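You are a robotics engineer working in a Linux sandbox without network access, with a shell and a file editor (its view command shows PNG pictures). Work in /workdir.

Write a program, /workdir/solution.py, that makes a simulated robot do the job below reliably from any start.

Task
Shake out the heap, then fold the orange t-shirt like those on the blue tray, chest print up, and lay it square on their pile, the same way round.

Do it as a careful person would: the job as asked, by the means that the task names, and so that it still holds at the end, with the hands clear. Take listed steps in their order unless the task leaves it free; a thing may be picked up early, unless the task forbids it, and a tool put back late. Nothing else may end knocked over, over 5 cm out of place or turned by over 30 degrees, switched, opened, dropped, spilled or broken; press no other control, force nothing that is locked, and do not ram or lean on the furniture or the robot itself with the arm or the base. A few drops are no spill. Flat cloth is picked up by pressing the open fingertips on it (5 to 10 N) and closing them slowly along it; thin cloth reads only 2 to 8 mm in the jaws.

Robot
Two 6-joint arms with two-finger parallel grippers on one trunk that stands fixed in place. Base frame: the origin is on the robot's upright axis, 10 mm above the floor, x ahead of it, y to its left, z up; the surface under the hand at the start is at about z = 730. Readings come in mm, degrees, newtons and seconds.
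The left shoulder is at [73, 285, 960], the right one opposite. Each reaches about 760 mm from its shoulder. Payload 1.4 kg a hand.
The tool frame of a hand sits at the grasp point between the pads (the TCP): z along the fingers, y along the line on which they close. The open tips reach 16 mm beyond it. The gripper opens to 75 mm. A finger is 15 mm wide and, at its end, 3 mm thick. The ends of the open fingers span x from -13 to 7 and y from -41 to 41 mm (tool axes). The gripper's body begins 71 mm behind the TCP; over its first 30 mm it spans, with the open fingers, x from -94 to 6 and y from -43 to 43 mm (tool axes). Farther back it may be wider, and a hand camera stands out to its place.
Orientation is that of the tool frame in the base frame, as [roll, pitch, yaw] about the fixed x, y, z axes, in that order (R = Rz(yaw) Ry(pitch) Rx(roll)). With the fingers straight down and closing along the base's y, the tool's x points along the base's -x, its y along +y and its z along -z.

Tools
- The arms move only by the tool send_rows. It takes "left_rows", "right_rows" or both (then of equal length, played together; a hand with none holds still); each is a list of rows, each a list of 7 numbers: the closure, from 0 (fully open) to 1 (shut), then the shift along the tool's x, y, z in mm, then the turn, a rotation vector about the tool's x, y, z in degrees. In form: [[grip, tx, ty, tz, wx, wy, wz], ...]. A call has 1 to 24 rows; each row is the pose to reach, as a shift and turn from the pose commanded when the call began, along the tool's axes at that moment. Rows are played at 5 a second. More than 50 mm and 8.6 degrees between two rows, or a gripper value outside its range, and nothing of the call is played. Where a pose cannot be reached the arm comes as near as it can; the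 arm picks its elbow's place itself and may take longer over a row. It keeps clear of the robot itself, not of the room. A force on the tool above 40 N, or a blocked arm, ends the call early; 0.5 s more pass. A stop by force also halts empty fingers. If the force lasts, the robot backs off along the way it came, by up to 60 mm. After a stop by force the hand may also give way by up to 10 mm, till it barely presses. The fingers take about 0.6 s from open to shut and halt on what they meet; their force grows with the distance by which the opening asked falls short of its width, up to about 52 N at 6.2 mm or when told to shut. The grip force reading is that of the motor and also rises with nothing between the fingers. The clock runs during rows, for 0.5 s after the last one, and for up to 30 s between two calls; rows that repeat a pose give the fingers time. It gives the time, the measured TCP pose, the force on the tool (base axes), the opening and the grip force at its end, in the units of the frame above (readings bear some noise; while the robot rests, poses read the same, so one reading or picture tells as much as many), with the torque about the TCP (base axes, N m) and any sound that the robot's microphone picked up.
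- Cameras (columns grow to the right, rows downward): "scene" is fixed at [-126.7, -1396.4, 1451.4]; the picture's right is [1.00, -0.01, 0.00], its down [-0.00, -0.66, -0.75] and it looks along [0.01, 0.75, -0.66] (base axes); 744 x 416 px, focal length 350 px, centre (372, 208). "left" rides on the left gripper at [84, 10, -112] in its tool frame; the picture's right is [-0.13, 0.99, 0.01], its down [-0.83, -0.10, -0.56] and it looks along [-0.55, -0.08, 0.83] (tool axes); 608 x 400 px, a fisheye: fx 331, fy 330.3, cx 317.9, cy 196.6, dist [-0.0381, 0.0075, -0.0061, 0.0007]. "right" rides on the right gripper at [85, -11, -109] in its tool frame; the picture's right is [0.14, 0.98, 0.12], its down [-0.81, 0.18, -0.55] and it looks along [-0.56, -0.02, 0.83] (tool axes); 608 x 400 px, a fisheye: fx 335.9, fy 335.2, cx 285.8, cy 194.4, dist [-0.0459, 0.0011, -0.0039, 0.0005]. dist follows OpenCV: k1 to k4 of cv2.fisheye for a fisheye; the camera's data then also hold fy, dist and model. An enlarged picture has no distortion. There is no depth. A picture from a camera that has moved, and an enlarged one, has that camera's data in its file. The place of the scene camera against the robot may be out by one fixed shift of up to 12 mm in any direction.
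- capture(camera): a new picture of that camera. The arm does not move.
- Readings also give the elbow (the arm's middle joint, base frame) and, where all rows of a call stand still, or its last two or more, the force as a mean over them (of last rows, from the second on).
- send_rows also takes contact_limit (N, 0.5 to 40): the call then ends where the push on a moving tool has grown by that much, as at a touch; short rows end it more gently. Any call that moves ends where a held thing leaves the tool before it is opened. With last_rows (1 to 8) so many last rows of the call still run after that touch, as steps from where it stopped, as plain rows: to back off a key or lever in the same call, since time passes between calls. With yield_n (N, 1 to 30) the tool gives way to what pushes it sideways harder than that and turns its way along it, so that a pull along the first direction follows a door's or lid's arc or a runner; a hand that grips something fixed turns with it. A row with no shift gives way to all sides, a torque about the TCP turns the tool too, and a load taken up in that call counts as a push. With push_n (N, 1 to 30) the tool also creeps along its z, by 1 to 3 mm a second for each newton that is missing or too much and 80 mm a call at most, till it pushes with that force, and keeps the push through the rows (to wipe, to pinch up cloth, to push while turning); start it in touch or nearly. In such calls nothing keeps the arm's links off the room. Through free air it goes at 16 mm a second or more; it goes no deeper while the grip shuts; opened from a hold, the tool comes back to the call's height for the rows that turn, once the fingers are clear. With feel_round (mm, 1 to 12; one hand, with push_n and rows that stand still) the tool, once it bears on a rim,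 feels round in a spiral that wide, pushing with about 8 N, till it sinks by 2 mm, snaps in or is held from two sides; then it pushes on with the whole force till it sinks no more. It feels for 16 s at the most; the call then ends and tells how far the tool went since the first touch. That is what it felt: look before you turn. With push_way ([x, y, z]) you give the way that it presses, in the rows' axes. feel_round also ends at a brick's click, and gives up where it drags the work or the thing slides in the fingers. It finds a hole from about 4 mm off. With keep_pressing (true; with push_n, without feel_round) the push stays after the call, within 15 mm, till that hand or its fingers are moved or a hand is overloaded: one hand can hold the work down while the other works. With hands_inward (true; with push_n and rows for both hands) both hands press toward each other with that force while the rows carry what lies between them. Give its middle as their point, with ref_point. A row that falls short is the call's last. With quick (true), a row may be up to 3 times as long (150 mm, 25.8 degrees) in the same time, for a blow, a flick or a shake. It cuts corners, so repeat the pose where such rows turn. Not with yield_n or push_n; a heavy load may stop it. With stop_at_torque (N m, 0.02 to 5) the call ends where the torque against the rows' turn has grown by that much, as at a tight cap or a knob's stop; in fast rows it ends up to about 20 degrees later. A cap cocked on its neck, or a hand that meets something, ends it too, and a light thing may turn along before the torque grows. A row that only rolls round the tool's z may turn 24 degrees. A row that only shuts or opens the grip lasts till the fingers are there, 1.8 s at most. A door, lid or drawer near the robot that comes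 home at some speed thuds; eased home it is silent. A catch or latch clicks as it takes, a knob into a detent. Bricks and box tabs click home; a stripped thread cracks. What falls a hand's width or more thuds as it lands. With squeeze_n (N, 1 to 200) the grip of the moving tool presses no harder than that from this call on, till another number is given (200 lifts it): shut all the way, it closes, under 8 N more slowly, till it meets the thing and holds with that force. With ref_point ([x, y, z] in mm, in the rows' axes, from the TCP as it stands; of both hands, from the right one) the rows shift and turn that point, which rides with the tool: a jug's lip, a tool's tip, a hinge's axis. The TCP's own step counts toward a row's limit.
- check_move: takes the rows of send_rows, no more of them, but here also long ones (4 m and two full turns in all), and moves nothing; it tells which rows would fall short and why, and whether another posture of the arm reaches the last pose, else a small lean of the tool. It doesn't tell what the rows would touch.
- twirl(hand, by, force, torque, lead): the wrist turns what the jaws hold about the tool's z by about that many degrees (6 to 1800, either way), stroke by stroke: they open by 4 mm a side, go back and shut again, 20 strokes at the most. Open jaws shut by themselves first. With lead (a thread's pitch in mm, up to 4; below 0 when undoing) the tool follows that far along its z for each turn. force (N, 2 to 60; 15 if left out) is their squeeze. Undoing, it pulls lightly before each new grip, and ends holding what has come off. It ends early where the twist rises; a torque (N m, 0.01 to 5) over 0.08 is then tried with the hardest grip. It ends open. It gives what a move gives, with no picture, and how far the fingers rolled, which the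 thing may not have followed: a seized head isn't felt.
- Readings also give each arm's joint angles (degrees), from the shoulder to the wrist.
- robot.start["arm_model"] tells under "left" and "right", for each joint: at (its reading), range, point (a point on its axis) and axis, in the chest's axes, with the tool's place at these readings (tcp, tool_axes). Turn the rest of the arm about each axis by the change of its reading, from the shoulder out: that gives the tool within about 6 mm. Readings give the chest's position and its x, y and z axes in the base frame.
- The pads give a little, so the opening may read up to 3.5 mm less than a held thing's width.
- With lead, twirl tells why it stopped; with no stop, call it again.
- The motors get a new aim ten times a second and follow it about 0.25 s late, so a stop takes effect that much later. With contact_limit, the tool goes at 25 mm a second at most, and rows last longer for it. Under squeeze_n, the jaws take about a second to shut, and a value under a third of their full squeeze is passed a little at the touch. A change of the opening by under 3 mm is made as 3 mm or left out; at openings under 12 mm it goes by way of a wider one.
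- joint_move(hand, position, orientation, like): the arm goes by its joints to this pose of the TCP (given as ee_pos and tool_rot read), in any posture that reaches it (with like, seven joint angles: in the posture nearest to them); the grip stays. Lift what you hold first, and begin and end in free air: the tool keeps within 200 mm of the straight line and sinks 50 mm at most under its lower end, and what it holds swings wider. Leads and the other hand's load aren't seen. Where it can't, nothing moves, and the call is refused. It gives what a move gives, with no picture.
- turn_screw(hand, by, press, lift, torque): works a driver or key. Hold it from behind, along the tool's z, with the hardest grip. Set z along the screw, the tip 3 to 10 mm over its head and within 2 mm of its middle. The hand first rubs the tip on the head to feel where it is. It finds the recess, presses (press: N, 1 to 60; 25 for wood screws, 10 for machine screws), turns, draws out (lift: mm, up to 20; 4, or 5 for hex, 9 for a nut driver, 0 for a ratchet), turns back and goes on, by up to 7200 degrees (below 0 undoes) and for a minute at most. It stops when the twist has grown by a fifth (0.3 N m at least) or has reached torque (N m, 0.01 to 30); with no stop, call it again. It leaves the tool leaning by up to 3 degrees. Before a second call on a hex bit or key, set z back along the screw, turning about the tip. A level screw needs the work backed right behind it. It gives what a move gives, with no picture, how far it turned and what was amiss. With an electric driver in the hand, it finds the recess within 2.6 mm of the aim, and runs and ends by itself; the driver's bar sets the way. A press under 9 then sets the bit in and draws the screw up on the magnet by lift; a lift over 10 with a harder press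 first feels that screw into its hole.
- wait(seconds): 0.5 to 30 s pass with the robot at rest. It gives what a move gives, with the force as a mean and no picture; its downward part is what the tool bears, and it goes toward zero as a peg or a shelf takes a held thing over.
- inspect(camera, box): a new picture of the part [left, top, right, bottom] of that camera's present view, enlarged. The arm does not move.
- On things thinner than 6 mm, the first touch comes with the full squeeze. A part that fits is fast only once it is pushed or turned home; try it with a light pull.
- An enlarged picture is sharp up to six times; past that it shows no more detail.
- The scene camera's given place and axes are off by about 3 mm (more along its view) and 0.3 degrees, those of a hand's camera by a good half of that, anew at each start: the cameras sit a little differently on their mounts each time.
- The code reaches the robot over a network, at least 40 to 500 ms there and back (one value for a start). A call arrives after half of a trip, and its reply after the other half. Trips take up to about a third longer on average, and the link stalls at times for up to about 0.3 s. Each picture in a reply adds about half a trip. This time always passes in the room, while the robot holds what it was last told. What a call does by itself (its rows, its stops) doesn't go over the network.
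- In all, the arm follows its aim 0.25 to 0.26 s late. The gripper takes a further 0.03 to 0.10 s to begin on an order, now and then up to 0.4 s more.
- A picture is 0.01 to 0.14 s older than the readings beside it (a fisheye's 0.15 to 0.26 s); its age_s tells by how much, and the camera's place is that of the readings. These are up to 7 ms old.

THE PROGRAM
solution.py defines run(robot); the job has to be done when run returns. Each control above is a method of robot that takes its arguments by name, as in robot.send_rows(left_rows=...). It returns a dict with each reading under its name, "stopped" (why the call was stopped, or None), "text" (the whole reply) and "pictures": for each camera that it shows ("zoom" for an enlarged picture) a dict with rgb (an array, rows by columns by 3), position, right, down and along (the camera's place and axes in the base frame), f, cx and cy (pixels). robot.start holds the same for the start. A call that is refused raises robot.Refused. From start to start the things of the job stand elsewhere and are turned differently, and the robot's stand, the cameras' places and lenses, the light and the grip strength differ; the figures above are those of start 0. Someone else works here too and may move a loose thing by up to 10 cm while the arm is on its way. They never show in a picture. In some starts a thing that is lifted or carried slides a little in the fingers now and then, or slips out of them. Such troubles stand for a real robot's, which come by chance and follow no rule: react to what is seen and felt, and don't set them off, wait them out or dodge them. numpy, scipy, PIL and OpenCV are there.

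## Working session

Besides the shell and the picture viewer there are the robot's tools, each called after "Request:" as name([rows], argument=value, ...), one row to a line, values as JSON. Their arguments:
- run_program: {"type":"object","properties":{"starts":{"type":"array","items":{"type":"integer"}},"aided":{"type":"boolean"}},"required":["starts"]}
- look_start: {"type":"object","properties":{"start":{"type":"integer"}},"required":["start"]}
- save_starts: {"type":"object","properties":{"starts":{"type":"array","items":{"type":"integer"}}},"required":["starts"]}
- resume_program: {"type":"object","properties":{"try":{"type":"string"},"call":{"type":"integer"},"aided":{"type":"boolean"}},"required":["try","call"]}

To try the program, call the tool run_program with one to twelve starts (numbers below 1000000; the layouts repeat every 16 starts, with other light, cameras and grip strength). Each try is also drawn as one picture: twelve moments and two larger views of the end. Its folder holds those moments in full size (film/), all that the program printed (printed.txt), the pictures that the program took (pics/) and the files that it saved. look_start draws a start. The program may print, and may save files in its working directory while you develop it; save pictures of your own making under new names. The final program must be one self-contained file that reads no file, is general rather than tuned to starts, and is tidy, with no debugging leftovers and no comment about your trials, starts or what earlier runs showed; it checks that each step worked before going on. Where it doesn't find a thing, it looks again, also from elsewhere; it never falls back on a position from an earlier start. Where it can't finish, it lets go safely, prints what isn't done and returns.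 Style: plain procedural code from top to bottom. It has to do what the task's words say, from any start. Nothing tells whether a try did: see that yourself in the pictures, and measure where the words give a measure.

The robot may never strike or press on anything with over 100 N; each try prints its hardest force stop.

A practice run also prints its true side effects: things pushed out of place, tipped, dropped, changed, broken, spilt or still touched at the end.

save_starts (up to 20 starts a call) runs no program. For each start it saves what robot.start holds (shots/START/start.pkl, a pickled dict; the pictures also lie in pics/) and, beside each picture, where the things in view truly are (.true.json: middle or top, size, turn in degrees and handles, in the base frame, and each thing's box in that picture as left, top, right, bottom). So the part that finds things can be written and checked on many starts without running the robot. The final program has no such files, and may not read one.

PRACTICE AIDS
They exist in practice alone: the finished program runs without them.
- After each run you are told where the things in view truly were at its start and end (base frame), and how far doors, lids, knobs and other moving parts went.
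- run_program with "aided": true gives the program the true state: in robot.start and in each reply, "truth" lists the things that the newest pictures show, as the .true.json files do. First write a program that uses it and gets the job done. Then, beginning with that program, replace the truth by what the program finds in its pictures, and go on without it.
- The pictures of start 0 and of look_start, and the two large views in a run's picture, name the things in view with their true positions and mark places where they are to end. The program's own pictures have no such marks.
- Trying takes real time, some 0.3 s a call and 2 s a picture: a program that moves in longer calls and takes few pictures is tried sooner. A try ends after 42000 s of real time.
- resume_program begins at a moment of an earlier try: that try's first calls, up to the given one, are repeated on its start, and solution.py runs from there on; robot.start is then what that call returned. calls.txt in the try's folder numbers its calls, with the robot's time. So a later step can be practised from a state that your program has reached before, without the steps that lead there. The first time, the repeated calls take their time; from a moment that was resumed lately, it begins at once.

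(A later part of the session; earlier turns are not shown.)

View /workdir/v/m.jpg

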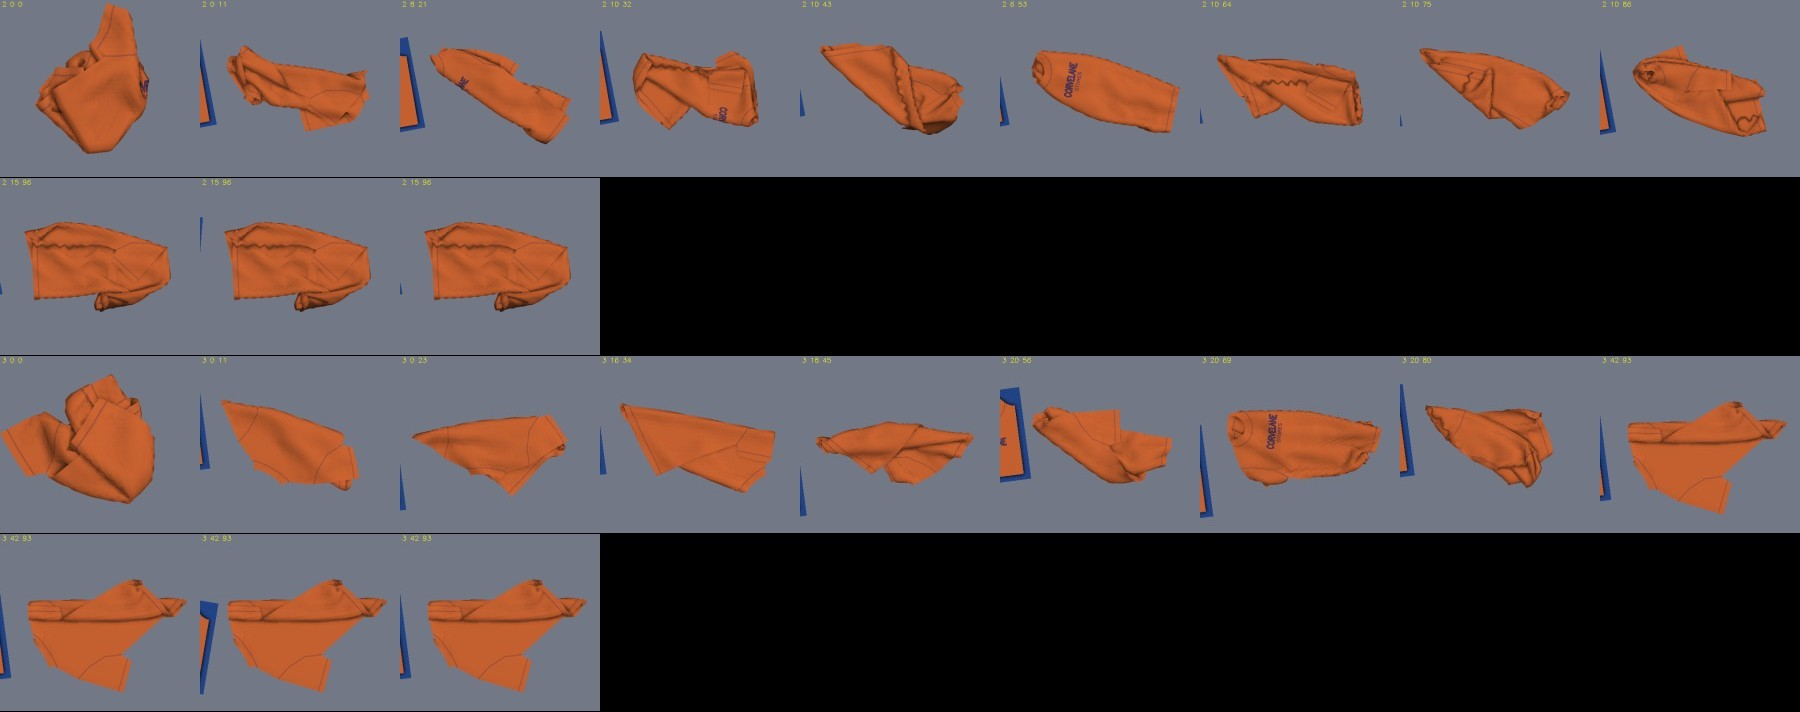

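```bash
cd /workdir && ls && wc -l src/*.py && cat src/a_arm.py
```

```text
__pycache__
a.log
b.log
build.sh
chain.py
ctl
ed.py
fake.py
hires.py
lk.py
mont.py
old
pics
q.py
runs
shots
show.py
sim
solution.py
src
start0
t3.py
t4.py
t5.py
t6.py
tf.py
top.log
v
  244 src/a_arm.py
  241 src/b_see.py
  120 src/c_hand.py
  165 src/d_find.py
  117 src/dev.py
  202 src/e3.py
   48 src/e3a.py
   30 src/e4.py
   95 src/e_unfold.py
  119 src/f_fold.py
   85 src/g_main.py
 1466 total
import itertools

import numpy as np
import cv2
from scipy import linalg, ndimage
from scipy.spatial.transform import Rotation

HANDS = ("left", "right")
MIRROR = np.array([-1, 1, 1, 1, -1, -1])

# Arm geometry in mm and degrees, joint stiffness in N m per radian.
FOOT = {"left": np.array([60.0, 300.0, 960.0]), "right": np.array([60.0, -300.0, 960.0])}
FEET = np.array([FOOT[hand] for hand in HANDS])
SHOULDER, UPPER, FORE, FORE_BEND, WRIST, FINGER, TCP_OFFSET = 20.0, 264.0, 252.2, 13.77, 74.1, 166.2, 44.3
Q_MIN = np.array([-140.0, -88.0, 20.0, -88.0, -88.0, -118.0])
Q_MAX = np.array([140.0, 118.0, 165.0, 88.0, 88.0, 118.0])
STIFFNESS = np.array([80.0, 80.0, 80.0, 10.0, 10.0, 10.0])
LINK_MASS = np.array([0.0, 1.3, 0.9, 0.45, 0.35, 0.6])
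TIP = np.array([3.0, 0.0, 16.0])
HAND_CORNERS = np.array([[102, 0, -95], [102, 0, -128], [-94, 60, -71], [-94, -60, -71], [6, 60, -71], [6, -60, -71]], float)
HAND_BALLS = np.array([[-5, 0, -10, 28], [-35, 0, -55, 45], [-44, 30, -95, 52], [-44, -30, -95, 52], [-60, 0, -165, 60],
                       [84, 0, -110, 28], [30, 0, -115, 20]], float)
TRUNK = (178.0, 490.0, 858.0)
FINGERS_DOWN = np.diag([-1.0, 1.0, -1.0])


class Trouble(Exception):
    """A step could not be carried out as planned."""


# ---------------------------------------------------------------- geometry

def unit(v):
    v = np.asarray(v, float)
    return v / np.maximum(np.linalg.norm(v, axis=-1, keepdims=True), 1e-9)


def length(v):
    return np.linalg.norm(v, axis=-1)


def heading(v):
    return np.degrees(np.arctan2(v[..., 1], v[..., 0]))


def direction(degrees):
    return np.stack([np.cos(np.radians(degrees)), np.sin(np.radians(degrees))], -1)


def wrap(degrees, period=360.0):
    return (degrees + period / 2) % period - period / 2


def turn(axis, degrees):
    """Rotation matrices about the axis x (0), y (1) or z (2)."""
    a = np.radians(np.asarray(degrees, float))
    i, j = (axis + 1) % 3, (axis + 2) % 3
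    R = np.zeros(a.shape + (3, 3))
    R[..., axis, axis] = 1
    R[..., i, i] = R[..., j, j] = np.cos(a)
    R[..., j, i] = np.sin(a)
    R[..., i, j] = -np.sin(a)
    return R


def attitude(yaw, tilt, side=0.0):
    """Tool axes for pinching a ridge that runs toward yaw; the fingers lean along it by tilt and to its left by side."""
    return turn(2, yaw) @ turn(1, -np.asarray(tilt, float)) @ turn(0, side) @ FINGERS_DOWN


def forward(hand, q):
    """TCP position, tool axes, and a point on and the direction of each joint axis."""
    A = turn(2, q[..., 0])
    upper, fore, B = (A @ turn(1, q[..., 1:last].sum(-1) - bend) for last, bend in ((2, 0), (3, FORE_BEND), (4, 0)))
    R = B @ turn(0, -q[..., 4]) @ turn(2, q[..., 5])
    none = np.zeros(A.shape[:-1])
    links = np.stack([none, SHOULDER * A[..., 0], UPPER * upper[..., 2], FORE * fore[..., 2], WRIST * B[..., 2], none], -2)
    points = FOOT[hand] + np.cumsum(links, -2)
    axes = np.stack([A[..., 2], A[..., 1], A[..., 1], A[..., 1], -B[..., 0], R[..., 2]], -2)
    return points[..., 5, :] + R @ [TCP_OFFSET, 0, FINGER], R, points, axes


def inverse(hand, p, R):
    """Joint angles for TCP poses; beyond the arm's length the elbow's angle falls below its range."""
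    w = p - R @ [TCP_OFFSET, 0, FINGER] - FOOT[hand]
    q1 = heading(w)
    local = turn(2, -q1) @ R
    q5 = np.degrees(np.arcsin(np.clip(local[..., 1, 2], -1, 1)))
    lean = wrap(np.degrees(np.arctan2(local[..., 0, 2], local[..., 2, 2])) - 110) + 110
    r = length(w[..., :2]) - SHOULDER - WRIST * np.sin(np.radians(lean))
    h = w[..., 2] - WRIST * np.cos(np.radians(lean))
    span = np.hypot(r, h)
    bend = np.arccos(np.clip((span ** 2 - UPPER ** 2 - FORE ** 2) / (2 * UPPER * FORE), -1, 1))
    q2 = np.degrees(np.arctan2(r, h) - np.arctan2(FORE * np.sin(bend), UPPER + FORE * np.cos(bend)))
    q3 = np.degrees(bend) + FORE_BEND - np.maximum(span - UPPER - FORE, 0)
    q6 = heading((turn(0, q5) @ turn(1, -lean) @ local)[..., :, 0])
    return np.stack([q1, q2, q3, lean - q2 - q3, q5, q6], -1)


def gravity_torque(R, points, axes):
    middles = np.array([points[0], points[1:3].mean(0), points[2:4].mean(0), points[4] + 40 * axes[4],
                        points[4] + 30 * R[:, 2], points[4] + R @ [5, 0, 85]])
    weights = np.outer(LINK_MASS, [0, 0, -9.81e-3])
    moments = np.cross(middles[None] - points[:, None], weights[None]) * np.triu(np.ones((6, 6)))[..., None]
    return (moments.sum(1) * axes).sum(1)


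def joint_error(errors, torque):
    """True minus read joint angles: offsets, sag under gravity, and play in the wrist."""
    return errors[:6] + errors[6:12] * torque + np.eye(6)[4] * errors[12] * np.tanh(torque[4] / 0.05)


def foot_turn(errors):
    return turn(0, errors[16]) @ turn(1, errors[17])


def true_pose(rig, hand, q):
    """Where the fingertips and the tool's axes truly are when the motors read q."""
    errors = rig["errors"][hand]
    p, R = forward(hand, q + joint_error(errors, gravity_torque(*forward(hand, q)[1:])))[:2]
    T = foot_turn(errors)
    return FOOT[hand] + errors[13:16] + T @ (p + R @ TIP - FOOT[hand]), T @ R


def true_joints(rig, hand, tip, R):
    errors = rig["errors"][hand]
    T = foot_turn(errors)
    return inverse(hand, (tip - R @ TIP - FOOT[hand] - errors[13:16]) @ T + FOOT[hand], T.T @ R)


def motor_joints(rig, hand, tip, R, force=(0.0, 0.0, 0.0)):
    """The angles to command so that the fingertips are at tip and exert this force."""
    q = true_joints(rig, hand, np.asarray(tip, float), R)
    p, R, points, axes = forward(hand, q)
    torque = np.cross(axes, p + R @ TIP - points) @ force / 1000
    q = q - joint_error(rig["errors"][hand], gravity_torque(R, points, axes)) + np.degrees(torque / STIFFNESS)
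    return np.clip(q, Q_MIN + 0.5, Q_MAX - 0.5)


def arm_balls(hand, q):
    p, R, points, _ = forward(hand, q)
    arm = np.linspace(points[..., 2, :], points[..., 3, :], 4, axis=-2)
    return np.concatenate([p[..., None, :] + HAND_BALLS[:, :3] @ np.swapaxes(R, -1, -2), arm], -2)


def gaps_between_arms(q_left, q_right):
    radii = np.r_[HAND_BALLS[:, 3], 55, 40, 40, 50]
    gaps = length(arm_balls("left", q_left)[..., None, :] - arm_balls("right", q_right)[..., None, :, :]) - radii
    return gaps.min(-1) - radii


def margins(rig, hands, tips, angles):
    """The distances to the joints' limits (degrees), and to the end of the reach, the table, the trunk and the other arm (mm)."""
    found, joints = [], []
    for i, hand in enumerate(hands):
        tip, R = tips[..., i, :], attitude(*np.moveaxis(angles[..., i, :], -1, 0))
        joints.append(true_joints(rig, hand, tip, R))
        bend = joints[-1][..., 2:3] - FORE_BEND
        slack = UPPER + FORE - np.sqrt(UPPER ** 2 + FORE ** 2 + 2 * UPPER * FORE * np.cos(np.radians(bend)))
        q = joints[-1] - rig["errors"][hand][:6]
        x, y, z = np.moveaxis(tip[..., None] + R @ (HAND_CORNERS - TIP).T, -2, 0)
        found += [np.where(bend > 0, slack, bend) - 2, np.delete(q - Q_MIN, 2, -1), Q_MAX - q, z - rig["table_z"] - 5,
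                  np.max([x - TRUNK[0], np.abs(y) - TRUNK[1], z - TRUNK[2]], 0)]
    if len(hands) == 2:
        found.append(gaps_between_arms(*joints) / 2)
    return np.concatenate(found, -1)


# ---------------------------------------------------------------- moving

def read_pose(reply, hand):
    R = Rotation.from_euler("xyz", reply[hand + "_tool_rot"], degrees=True).as_matrix()
    return np.array(reply[hand + "_ee_pos"], float), R


def read_joints(rig, hand):
    return inverse(hand, *read_pose(rig["reply"], hand))


def fingertips(rig, hand):
    return true_pose(rig, hand, read_joints(rig, hand))[0]


def step_size(hand, a, b):
    """The step between two sets of joint angles, as a share of the longest ordinary row."""
    (pa, Ra), (pb, Rb) = forward(hand, a)[:2], forward(hand, b)[:2]
    return max(length(pa - pb) / 49, np.degrees(Rotation.from_matrix(Ra.T @ Rb).magnitude()) / 8.4)


def play(rig, plans):
    """Plays rows of six joint angles and a closure, for one hand or both."""
    count = max(len(plan) for plan in plans.values())
    plans = {hand: np.array([rig["aim"][hand], *plan, *[plan[-1]] * (count - len(plan))]) for hand, plan in plans.items()}
    sizes = [max(step_size(hand, plan[i], plan[i + 1]) for hand, plan in plans.items()) for i in range(count)]
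    times = np.concatenate([np.linspace(i, i + 1, int(size / 2.9 * (1 if size < 2.9 else 1.2)) + 2)[1:] for i, size in enumerate(sizes)])
    for first in range(0, len(times), 24):
        rows = {}
        for hand, plan in plans.items():
            p0, R0 = forward(hand, rig["aim"][hand])[:2]
            rows[hand + "_rows"] = []
            for row in np.stack([np.interp(times[first:first + 24], range(count + 1), column) for column in plan.T], 1):
                p, R = forward(hand, row)[:2]
                spin = Rotation.from_matrix(R0.T @ R).as_rotvec(degrees=True)
                rows[hand + "_rows"].append(np.r_[np.clip(row[6], 0, 1), (p - p0) @ R0, spin].tolist())
                rig["aim"][hand] = row
        rig["reply"] = rig["robot"].send_rows(quick=bool(max(sizes) > 1), **rows)
        if rig["reply"]["stopped"] or "out of reach" in rig["reply"]["text"]:
            for hand in plans:
                rig["aim"][hand] = np.r_[read_joints(rig, hand), rig["aim"][hand][6]]
            raise Trouble(f"a move ended early ({rig['reply']['stopped'] or 'it fell short'})")


def joint_path(hand, start, goal, pace=1.6):
    steps = np.linspace(start[:6], goal[:6], 9)
    count = int(8 * max(step_size(hand, a, b) for a, b in zip(steps, steps[1:])) / pace) + 1
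    count = max(count, int(np.abs(goal[:6] - start[:6]).max() / 20) + 1)
    return [np.r_[q, goal[6]] for q in np.linspace(start[:6], goal[:6], count + 1)[1:]]


def go(rig, goals, rest=0):
    """Moves the joints straight to their goals (six angles and a closure for each hand)."""
    plans = {hand: joint_path(hand, rig["aim"][hand], np.asarray(goal, float)) for hand, goal in goals.items()}
    play(rig, {hand: plan + plan[-1:] * rest for hand, plan in plans.items()})


def plan_attitudes(rig, hands, path, wish, firmness):
    """Yaw, tilt and side along a path that keep all margins, change smoothly and stay near the wish; and their cost."""
    count = 3 * len(hands)
    steps = np.kron(np.diff(np.eye(len(path)), axis=0), np.eye(count))
    smooth, pull = 0.03 * steps.T @ steps, firmness.ravel() ** 2
    nudges = np.eye(count + 1, count, -1).reshape(count + 1, 1, -1, 3) * 0.3
    angles, outward = wish.copy(), path - [FOOT[hand] for hand in hands]
    leans = np.arange(0.0, 140, 5)
    wrists = np.stack([-outward[..., 2], length(outward[..., :2])], -1)[..., None, :] - (WRIST + FINGER) * direction(leans)
    needed = leans[np.argmin(np.maximum(length(wrists), 510), -1)][..., None]
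    angles[..., 1:] = np.where(needed > 0, needed * direction(heading(outward) - wish[..., 0]), wish[..., 1:])
    for stride in np.geomspace(25, 1, 22):
        lacks = 2 * np.logaddexp(0, (6 - margins(rig, hands, path, angles + nudges)) / 2)
        J = np.moveaxis(lacks[1:] - lacks[0], 0, 1) / 0.3
        slope = pull * (angles - wish).ravel() + smooth @ angles.ravel() + (J @ lacks[0][..., None]).ravel()
        curvature = np.diag(pull + 0.003) + smooth + linalg.block_diag(*(J @ np.swapaxes(J, 1, 2)))
        step = np.linalg.solve(curvature, -slope).reshape(angles.shape)
        angles += step / np.maximum(length(step) / stride, 1)[..., None]
    return angles, pull @ (angles - wish).ravel() ** 2 + angles.ravel() @ smooth @ angles.ravel() + (lacks[0] ** 2).sum()
```

```bash
cd /workdir && cat src/b_see.py src/c_hand.py
```

```text
# ---------------------------------------------------------------- cameras

# Postures of the right arm for looking; the left arm takes their mirror images.
SURVEY = np.array([[0, -10, 88, 85, 0, 0], [0, 0, 65, 86, -20, -100], [15, 15, 50, 86, 10, -100], [-10, 25, 50, 80, 0, -90],
                   [15, 35, 55, 80, 0, -45], [10, 40, 50, 50, 10, -20], [-20, 15, 90, 60, 0, 30], [-20, 15, 50, 86, 0, 90],
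                   [5, 15, 50, 86, 0, 100], [0, 0, 65, 86, 20, 100]], float)
# The view from above: x at its top, y at its left, mm a pixel, rows and columns.
MAP_X, MAP_Y, MAP_MM, MAP_SHAPE = 1100.0, 720.0, 2.0, (520, 740)
# Expected size of an arm's errors: joint offsets, sag, play, shift and lean of its foot, turn and shift of its camera.
ARM_GUESS = np.r_[np.zeros(6), 0, 0.06, 0.03, 0.35, 0, 0, 0.2, 0, 0, 0, 0, -0.4, np.zeros(6)]
ARM_SPREAD = np.r_[0.5, 0.6, 0.6, 3, 2, 2.5, 0.01, 0.05, 0.05, 0.5, 0.7, 0.01, 0.3, 14, 8, 5, 0.3, 0.4, 0.2, 0.2, 0.2, 2, 2, 2]


def project(cam, points):
    """Pixels of points in the base frame."""
    d = np.asarray(points, float) - cam["position"]
    x, y, z = d @ cam["right"], d @ cam["down"], d @ cam["along"]
    if cam.get("model") == "fisheye":
        r = np.hypot(x, y) + 1e-9
        t = np.minimum(np.arctan2(r, z), 1.5)
        scale = t * np.polyval([*cam["dist"][::-1], 1], t * t) / r
    else:
        scale = 1 / np.maximum(z, 1e-3)
    return np.stack([cam["cx"] + cam["f"] * x * scale, cam["cy"] + cam.get("fy", cam["f"]) * y * scale], -1)


def sample(image, pixels, how=cv2.INTER_LINEAR):
    return cv2.remap(image, np.clip(pixels, -9, 9999).astype(np.float32), None, how)


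def orangeness(rgb):
    level = rgb.astype(np.float32) + 4
    rest = level[..., 1:].mean(-1)
    return (level[..., 0] - rest) / (level[..., 0] + rest)


def take_view(rig, hand, box=None):
    """A picture of a hand's camera, with the arm's posture and the pixels that its shut fingers leave free."""
    if box is None:
        cam = rig["robot"].capture(camera=hand)["pictures"][hand]
    else:
        cam = rig["robot"].inspect(camera=hand, box=[int(v) for v in box])["pictures"]["zoom"]
    p, R = read_pose(rig["reply"], hand)
    free = np.ones(cam["rgb"].shape[:2], np.uint8)
    for part in ([[8, -5, 22], [8, 5, 22], [8, 38, -71], [8, -38, -71]], [[10, -62, -62], [10, 62, -62], [10, 62, -150], [10, -62, -150]]):
        corners = p + np.array(part, float) @ R.T
        rim = np.vstack([np.linspace(a, b, 12) for a, b in zip(corners, np.roll(corners, -1, 0))])
        cv2.fillPoly(free, [np.clip(project(cam, rim), -9999, 9999).astype(np.int32)], 0)
    if box is None:
        v, u = np.indices(free.shape)
        free[np.hypot(u - cam["cx"], v - cam["cy"]) > 0.98 * cam["f"]] = 0
    free[[0, 1, -2, -1]] = free[:, [0, 1, -2, -1]] = 0
    q = read_joints(rig, hand)
    return {"hand": hand, "cam": cam, "q": q, "read": (p, R), "torque": gravity_torque(*forward(hand, q)[1:]), "free": free}


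def true_camera(view, errors):
    """The camera's data corrected for the arm's errors."""
    hand, cam, (p0, R0) = view["hand"], dict(view["cam"]), view["read"]
    p, R = forward(hand, view["q"] + joint_error(errors, view["torque"]))[:2]
    T = foot_turn(errors)
    cam["turn"] = T @ R @ turn(0, errors[18]) @ turn(1, errors[19]) @ turn(2, errors[20]) @ R0.T
    cam["position"] = FOOT[hand] + errors[13:16] + T @ (p - FOOT[hand] + R @ ((cam["position"] - p0) @ R0 + errors[21:24]))
    for axis in ("right", "down", "along"):
        cam[axis] = cam["turn"] @ cam[axis]
    return cam


def to_map(xy):
    xy = np.asarray(xy, float)
    return np.stack([MAP_Y - xy[..., 1], MAP_X - xy[..., 0]], -1) / MAP_MM


def from_map(pixels):
    pixels = np.asarray(pixels, float) * MAP_MM
    return np.stack([MAP_X - pixels[..., 1], MAP_Y - pixels[..., 0]], -1)


def at_height(xy, z):
    xy = np.asarray(xy, float)[..., :2]
    return np.concatenate([xy, np.broadcast_to(z, xy.shape[:-1])[..., None]], -1)


MAP_POINTS = from_map(np.stack(np.indices(MAP_SHAPE)[::-1], -1))


def map_polygon(corners):
    return cv2.fillPoly(np.zeros(MAP_SHAPE, np.uint8), [np.round(to_map(corners)).astype(np.int32)], 1) > 0


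def grow(mask, mm):
    """Widens a mask of the view from above by so many mm, or narrows it."""
    if mm < 0:
        return ~grow(~mask, -mm)
    return cv2.distanceTransform((~mask).astype(np.uint8), cv2.DIST_L2, 5) <= mm / MAP_MM


def largest_blob(mask):
    labels, count = ndimage.label(mask)
    return labels == 1 + np.argmax(np.bincount(labels.ravel(), minlength=2)[1:]) if count else mask


# ---------------------------------------------------------------- calibration on the table's and the tray's edges

def room_corners(room):
    near, far, right, left, yaw, z, _, tray_x, tray_y, tray_yaw, tray_width, tray_length, rim = room
    table = np.array([[near, right, z], [near, left, z], [far, left, z], [far, right, z]]) @ turn(2, yaw).T
    tray = np.array([[-1, -1, 0], [-1, 1, 0], [1, 1, 0], [1, -1, 0]]) * [tray_length / 2, tray_width / 2, 0]
    return table, tray @ turn(2, tray_yaw).T + [tray_x, tray_y, z + rim]


def room_lines(room):
    """The table's three free edges, the foot and top of its upstand, and the tray's four rims."""
    table, tray = room_corners(room)
    ends = np.vstack([table, table + [0, 0, room[6]], tray])
    return ends[[[0, 1], [1, 2], [3, 0], [2, 3], [6, 7], [8, 9], [9, 10], [10, 11], [11, 8]]]


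def find_line(view, cam, kind, ends, window):
    """Two viewing rays on the straight edge that lies within so many pixels of where it is expected."""
    first, last = unit(ends - cam["position"])
    normal = unit(np.cross(last, first))
    span = np.arccos(first @ last)
    angles = np.arange(0.06 * span, 0.94 * span, 1 / cam["f"])
    along = np.outer(np.cos(angles), first) + np.outer(np.sin(angles), np.cross(first, normal))
    if len(along) < 45:
        return None
    seen = np.flatnonzero(sample(view["free"], project(cam, cam["position"] + along)[None], cv2.INTER_NEAREST))
    if len(seen) < 45:
        return None
    along = along[seen[0]:seen[-1] + 1]
    bins = min(24, len(along) // 8)
    along = along[:len(along) // bins * bins]
    across = np.arange(-window - 2, window + 3)
    pixels = project(cam, cam["position"] + along + across[:, None, None] / cam["f"] * normal)
    usable = sample(view["free" if kind > 4 else "bare"], pixels, cv2.INTER_NEAREST)
    slope = (np.gradient(sample(view["log"], pixels), axis=0) * usable[..., None]).reshape(len(across), bins, -1, 3).mean(2)
    if kind < 3:
        edge = np.sqrt(slope.mean(-1) ** 2 + 4 * slope.var(-1)) / 0.02
    elif kind < 5:
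        edge = slope.mean(-1) / (0.1 if kind == 4 else -0.1)
    else:
        outside = np.roll(sample(view["bare"], pixels, cv2.INTER_NEAREST), -3, 0).reshape(len(across), bins, -1).mean(2)
        edge = slope @ [10, 14, -20] * outside
    edge = np.maximum(edge, 0) / (1 + np.abs(edge))
    shifts = np.arange(-window, window + 0.01, max(0.25, window / 30))
    shares = (np.arange(bins) + 0.5) / bins
    score = sum(np.interp(shifts[:, None] * (1 - s) + shifts * s, across, edge[:, j]) for j, s in enumerate(shares))
    score *= len(along) / len(seen) / bins
    i, j = np.unravel_index(np.argmax(score * (1 - 0.15 * (shifts[:, None] ** 2 + shifts ** 2) / max(window, 12) ** 2)), score.shape)
    if score[i, j] < 0.2:
        return None
    return unit(along[[0, -1]] + np.outer(shifts[[i, j]] / cam["f"], normal)) @ cam["turn"]


def line_misses(values, found):
    """How far, in pixels, the edges found lie from those of the model, and how far the model moves the hands."""
    lines, misses = room_lines(values[:13]), []
    errors = dict(zip(HANDS, values[13:].reshape(2, -1)))
    for view, kinds, rays in found:
        cam = true_camera(view, errors[view["hand"]])
        normals = unit(np.cross(lines[kinds, 0] - cam["position"], lines[kinds, 1] - cam["position"]))
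        misses.append(cam["f"] * (rays @ cam["turn"].T * normals).sum(1))
    upright = np.array([0.0, 0, 100, 80, 0, 0])
    for hand in HANDS:
        p, R = forward(hand, upright)[:2]
        misses.append((true_pose({"errors": errors}, hand, upright)[0] - p - R @ TIP) / 7)
    return np.concatenate(misses)


def find_tray(views, z):
    """Middle, yaw, width and length of the blue rim round something orange, or None."""
    guesses = []
    for view in views:
        pixels = project(view["cam"], at_height(MAP_POINTS, z + 10))
        rgb, free = sample(view["cam"]["rgb"], pixels), sample(view["free"], pixels, cv2.INTER_NEAREST) > 0
        level = np.log(cv2.blur(rgb, (3, 3)) + 6.0)
        blueness, cloth = level @ [-0.6, -0.4, 1.0], orangeness(rgb) > 0.2
        near_cloth = grow(cloth, 70) & ~cloth & free
        if near_cloth.sum() < 500:
            continue
        blue = (blueness > np.percentile(blueness[near_cloth], 30) + 0.3) & grow(cloth, 45) & free & ~cloth
        labels, _ = ndimage.label(grow(grow(grow(blue | cloth, 6), -24), 18))
        votes = np.bincount(labels[blue], minlength=2)[1:]
        blob = labels == 1 + np.argmax(votes)
        if votes.max() < 300:
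            continue
        middle, sides, angle = cv2.minAreaRect(MAP_POINTS[blob].astype(np.float32))
        yaw = wrap(angle + (0 if sides[0] > sides[1] else 90), 180)
        hidden = (grow(blob, 12) & ~blob & ~free).sum() / max((grow(blob, 12) & ~blob).sum(), 1)
        if hidden < 0.3 and 1.1 < max(sides) / min(sides) < 1.5 and length(view["cam"]["position"][:2] - middle) < 450:
            guesses.append([*middle, yaw, min(sides), max(sides)])
    return np.median(guesses, 0) if guesses else None


def calibrate(rig, views):
    """Fits the table, the tray and both arms' errors to the edges in the views; tells whether they fit."""
    tray = find_tray(views, 735.0)
    if tray is None:
        return False
    for view in views:
        view["log"] = np.log(cv2.GaussianBlur(view["cam"]["rgb"].astype(np.float32), (0, 0), 0.7) + 25)
        view["bare"] = view["free"] * cv2.erode((orangeness(view["cam"]["rgb"]) < 0.15).astype(np.uint8), np.ones((5, 5)))
    guess = np.r_[240, 1045, -600, 600, 0, 735, 70, tray, 10, ARM_GUESS, ARM_GUESS]
    spread = np.r_[30, 30, 30, 30, 5, 15, 10, 30, 30, 5, 20, 20, 2, ARM_SPREAD, ARM_SPREAD]
    values = guess.copy()
    for window in (45, 40, 30, 16, 8, 5, 3):
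        found = []
        for view in views:
            cam = true_camera(view, values[13:].reshape(2, -1)[HANDS.index(view["hand"])])
            lines = [(kind, find_line(view, cam, kind, ends, window)) for kind, ends in enumerate(room_lines(values[:13]))]
            lines = [line for line in lines if line[1] is not None]
            if lines:
                found.append((view, np.repeat([kind for kind, _ in lines], 2), np.vstack([rays for _, rays in lines])))
        misses = line_misses(values, found)
        J = np.stack([(line_misses(values + 0.01 * nudge, found) - misses) / 0.01 for nudge in np.diag(spread)], 1)
        step = np.zeros(len(values))
        for _ in range(15):
            weights = np.r_[1 / (max(window / 8, 0.6) ** 2 + (misses + J @ step)[:-6] ** 2), np.ones(6)]
            step = np.linalg.solve(J.T * weights @ J + np.eye(len(values)), -J.T @ (weights * misses) - (values - guess) / spread)
        values += step * spread
    misses = np.abs(line_misses(values, found))
    rig["errors"] = dict(zip(HANDS, values[13:].reshape(2, -1)))
    table, tray = room_corners(values[:13])
    rig.update(room=values[:13], table=table[:, :2], tray=tray[:, :2], table_z=values[5], table_yaw=values[4])
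    rig["fit"] = (len(misses), np.median(misses), (misses < 1).sum())
    return (misses < 1).sum() > 6 * len(views)


def survey(rig):
    """Looks at the table from many postures and calibrates on it."""
    for nudge in (0, 8, -8):
        views = []
        for q in SURVEY + [-abs(nudge), 0, 0, 0, nudge, 0]:
            go(rig, {"left": np.r_[q * MIRROR, 1], "right": np.r_[q, 1]}, rest=1)
            views += [take_view(rig, hand) for hand in HANDS]
        if calibrate(rig, views):
            return views
    raise Trouble("the table and the blue tray were not found")


# ---------------------------------------------------------------- looking at the table

OVERVIEW = np.array([[0, 10, 55, 86, side, 95] for side in (-20, 12, 42)], float)
PARKED = np.array([-15.0, -15, 70, 86, 0, 60])


def from_above(rig, views, height):
    """The views joined at this height over the table, and where they all show orange cloth."""
    points = at_height(MAP_POINTS, rig["table_z"] + height)
    rgb, best = np.zeros(MAP_SHAPE + (3,), np.uint8), np.zeros(MAP_SHAPE)
    bare = np.zeros(MAP_SHAPE, bool)
    for view in views:
        cam = true_camera(view, rig["errors"][view["hand"]])
        pixels = project(cam, points)
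        free = sample(view["free"], pixels, cv2.INTER_NEAREST) > 0
        picture = sample(cam["rgb"], pixels)
        worth = free * (cam["position"][2] - points[..., 2]) / length(points - cam["position"])
        rgb[worth > best] = picture[worth > best]
        best = np.maximum(best, worth)
        bare |= free & ~grow((orangeness(cv2.blur(picture, (2, 2))) > 0.2) | ~free, 8)
    return rgb, ndimage.binary_fill_holes(orangeness(rgb) > 0.2) & ndimage.binary_fill_holes(~bare & (best > 0))


def look_at_table(rig):
    """Raises both hands and finds the tray and the loose shirt in their pictures."""
    views = []
    for q in OVERVIEW:
        travel(rig, {"left": np.r_[q * MIRROR, 1], "right": np.r_[q, 1]}, rest=1)
        views += [take_view(rig, hand) for hand in HANDS]
    return read_table(rig, views)


# ---------------------------------------------------------------- handling cloth

def route(*legs):
    """Rows along a start and further corner points, each of these with its longest step in mm."""
    rows = [np.asarray(legs[0], float)]
    for goal, step in legs[1:]:
        rows += list(np.linspace(rows[-1], goal, int(length(goal - rows[-1]).max() / step) + 2)[1:])
    return np.array(rows)


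def up(heights):
    return np.asarray(heights, float)[..., None, None] * [0, 0, 1.0]


def on_table(rig, depth, along, height=0.0):
    """Points so far from the table's near edge, along it to the left, and above the cloth on it."""
    points = np.stack(np.broadcast_arrays(rig["room"][0] + np.asarray(depth), along, rig["table_z"] + 3 + np.asarray(height)), -1)
    return points @ turn(2, rig["table_yaw"]).T


def table_coordinates(rig, points):
    return points[..., :2] @ turn(2, rig["table_yaw"])[:2, :2] - [rig["room"][0], 0]


def way_up(hands, spots):
    """Four rows that lead up from the spots, the last ones toward the middle of the arm's reach."""
    outward = spots[:, :2] - [FOOT[hand][:2] for hand in hands]
    inward = at_height(unit(outward) * np.clip((450 - length(outward)) / 200, -1, 1)[:, None], 0)
    return spots + up([20, 55, 110, 170]) + np.array([0, 0, 10, 30])[:, None, None] * inward


def plan_carry(rig, hands, path, ridges, leans=0.0, held=None, grip_firmness=0.3, firmness=0.06):
    """Attitudes along a path [row, hand, xyz] from the pinch to the release, with the ways there and away.
    The ridges of cloth should run toward the given headings, and the fingers lean by leans (degrees toward x and y)."""
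    ends = np.pad(np.arange(len(path)), 4, mode="edge")
    ridges, leans = np.broadcast_to(ridges, path.shape[:2])[ends], np.broadcast_to(leans, path.shape[:2] + (2,))[ends]
    path = np.vstack([way_up(hands, path[0])[::-1] if held is None else path[[0] * 4], path, way_up(hands, path[-1])])
    weights = np.ones(path.shape) * [firmness, 0.04, 0.03]
    weights[3:5] = [grip_firmness, 0.08, 3.0] if held is None else 1.0
    outward = heading(path[4] - [FOOT[hand] for hand in hands]) if held is None else held[:, 0]
    offsets = wrap(ridges[0] - outward, 180)
    choices = [[a] if held is not None or abs(a) < 50 else [a, a - 180 * np.sign(a)] for a in offsets]
    plans = []
    for choice in itertools.product(*choices):
        yaws = ridges - ridges[0] + outward + choice
        wish = np.stack([yaws, (leans * direction(yaws)).sum(-1), (leans * direction(yaws + 90)).sum(-1)], -1)
        wish[:5, :, 2] = 0
        if held is not None:
            wish[:5] = held
        plans.append(plan_attitudes(rig, hands, path, wish, weights))
    angles, cost = min(plans, key=lambda plan: plan[1])
    return {"hands": hands, "path": path, "angles": angles, "cost": cost, "room": margins(rig, hands, path, angles).min(-1)}


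def follow(rig, plan, rows, closures=1.0, shifts=0.0, forces=0.0):
    """Plays these rows of a plan."""
    path, axes = plan["path"][rows] + shifts, attitude(*np.moveaxis(plan["angles"][rows], -1, 0))
    closures, forces = np.broadcast_to(closures, len(path)), np.broadcast_to(forces, path.shape)
    play(rig, {hand: [np.r_[motor_joints(rig, hand, path[k, i], axes[k, i], forces[k, i]), closures[k]] for k in range(len(path))]
               for i, hand in enumerate(plan["hands"])})


def travel(rig, goals, rest=0):
    """Takes both arms to their goals through free air, by way of the parked postures where they would meet."""
    parked = {"left": np.r_[PARKED * MIRROR, 1], "right": np.r_[PARKED, 1]}
    goals = {**parked, **goals}
    ways = [[goals], [{**goals, "left": parked["left"]}, goals], [{**goals, "right": parked["right"]}, goals],
            [{**rig["aim"], "left": parked["left"]}, parked, goals], [{**rig["aim"], "right": parked["right"]}, parked, goals]]
    gaps = [min(gaps_between_arms(*(np.linspace(a[hand], b[hand], 12)[1:-1] for hand in HANDS)).min()
                for a, b in zip([rig["aim"]] + way, way)) for way in ways]
    for stop in ways[np.argmax(np.minimum(gaps, 20))]:
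        go(rig, stop, rest)


def pinch(rig, plan, opening=50.0, force=7.0, rows=5):
    """Presses the open fingertips on the cloth and closes them along it."""
    closure = 1 - opening / 75
    travel(rig, {hand: np.r_[motor_joints(rig, hand, plan["path"][0, i], attitude(*plan["angles"][0, i])), closure]
                 for i, hand in enumerate(plan["hands"])})
    pushes = force * np.r_[0, 0, 0, 0, 0.5, 1, 1 + 0.05 * (-1.0) ** np.arange(rows), 0.9, 0.7]
    closures = np.r_[np.full(5, closure), np.linspace(closure, 0.82, rows), 1, 1, 1]
    follow(rig, plan, [1, 2, 3] + [4] * (rows + 5), closures, forces=up(-pushes))


def let_go(rig, plan, opening=36.0):
    follow(rig, plan, [-5, -5, -5, -4, -3, -2, -1], 1 - opening / 75, up([1, 2, 4, 0, 0, 0, 0]))
```

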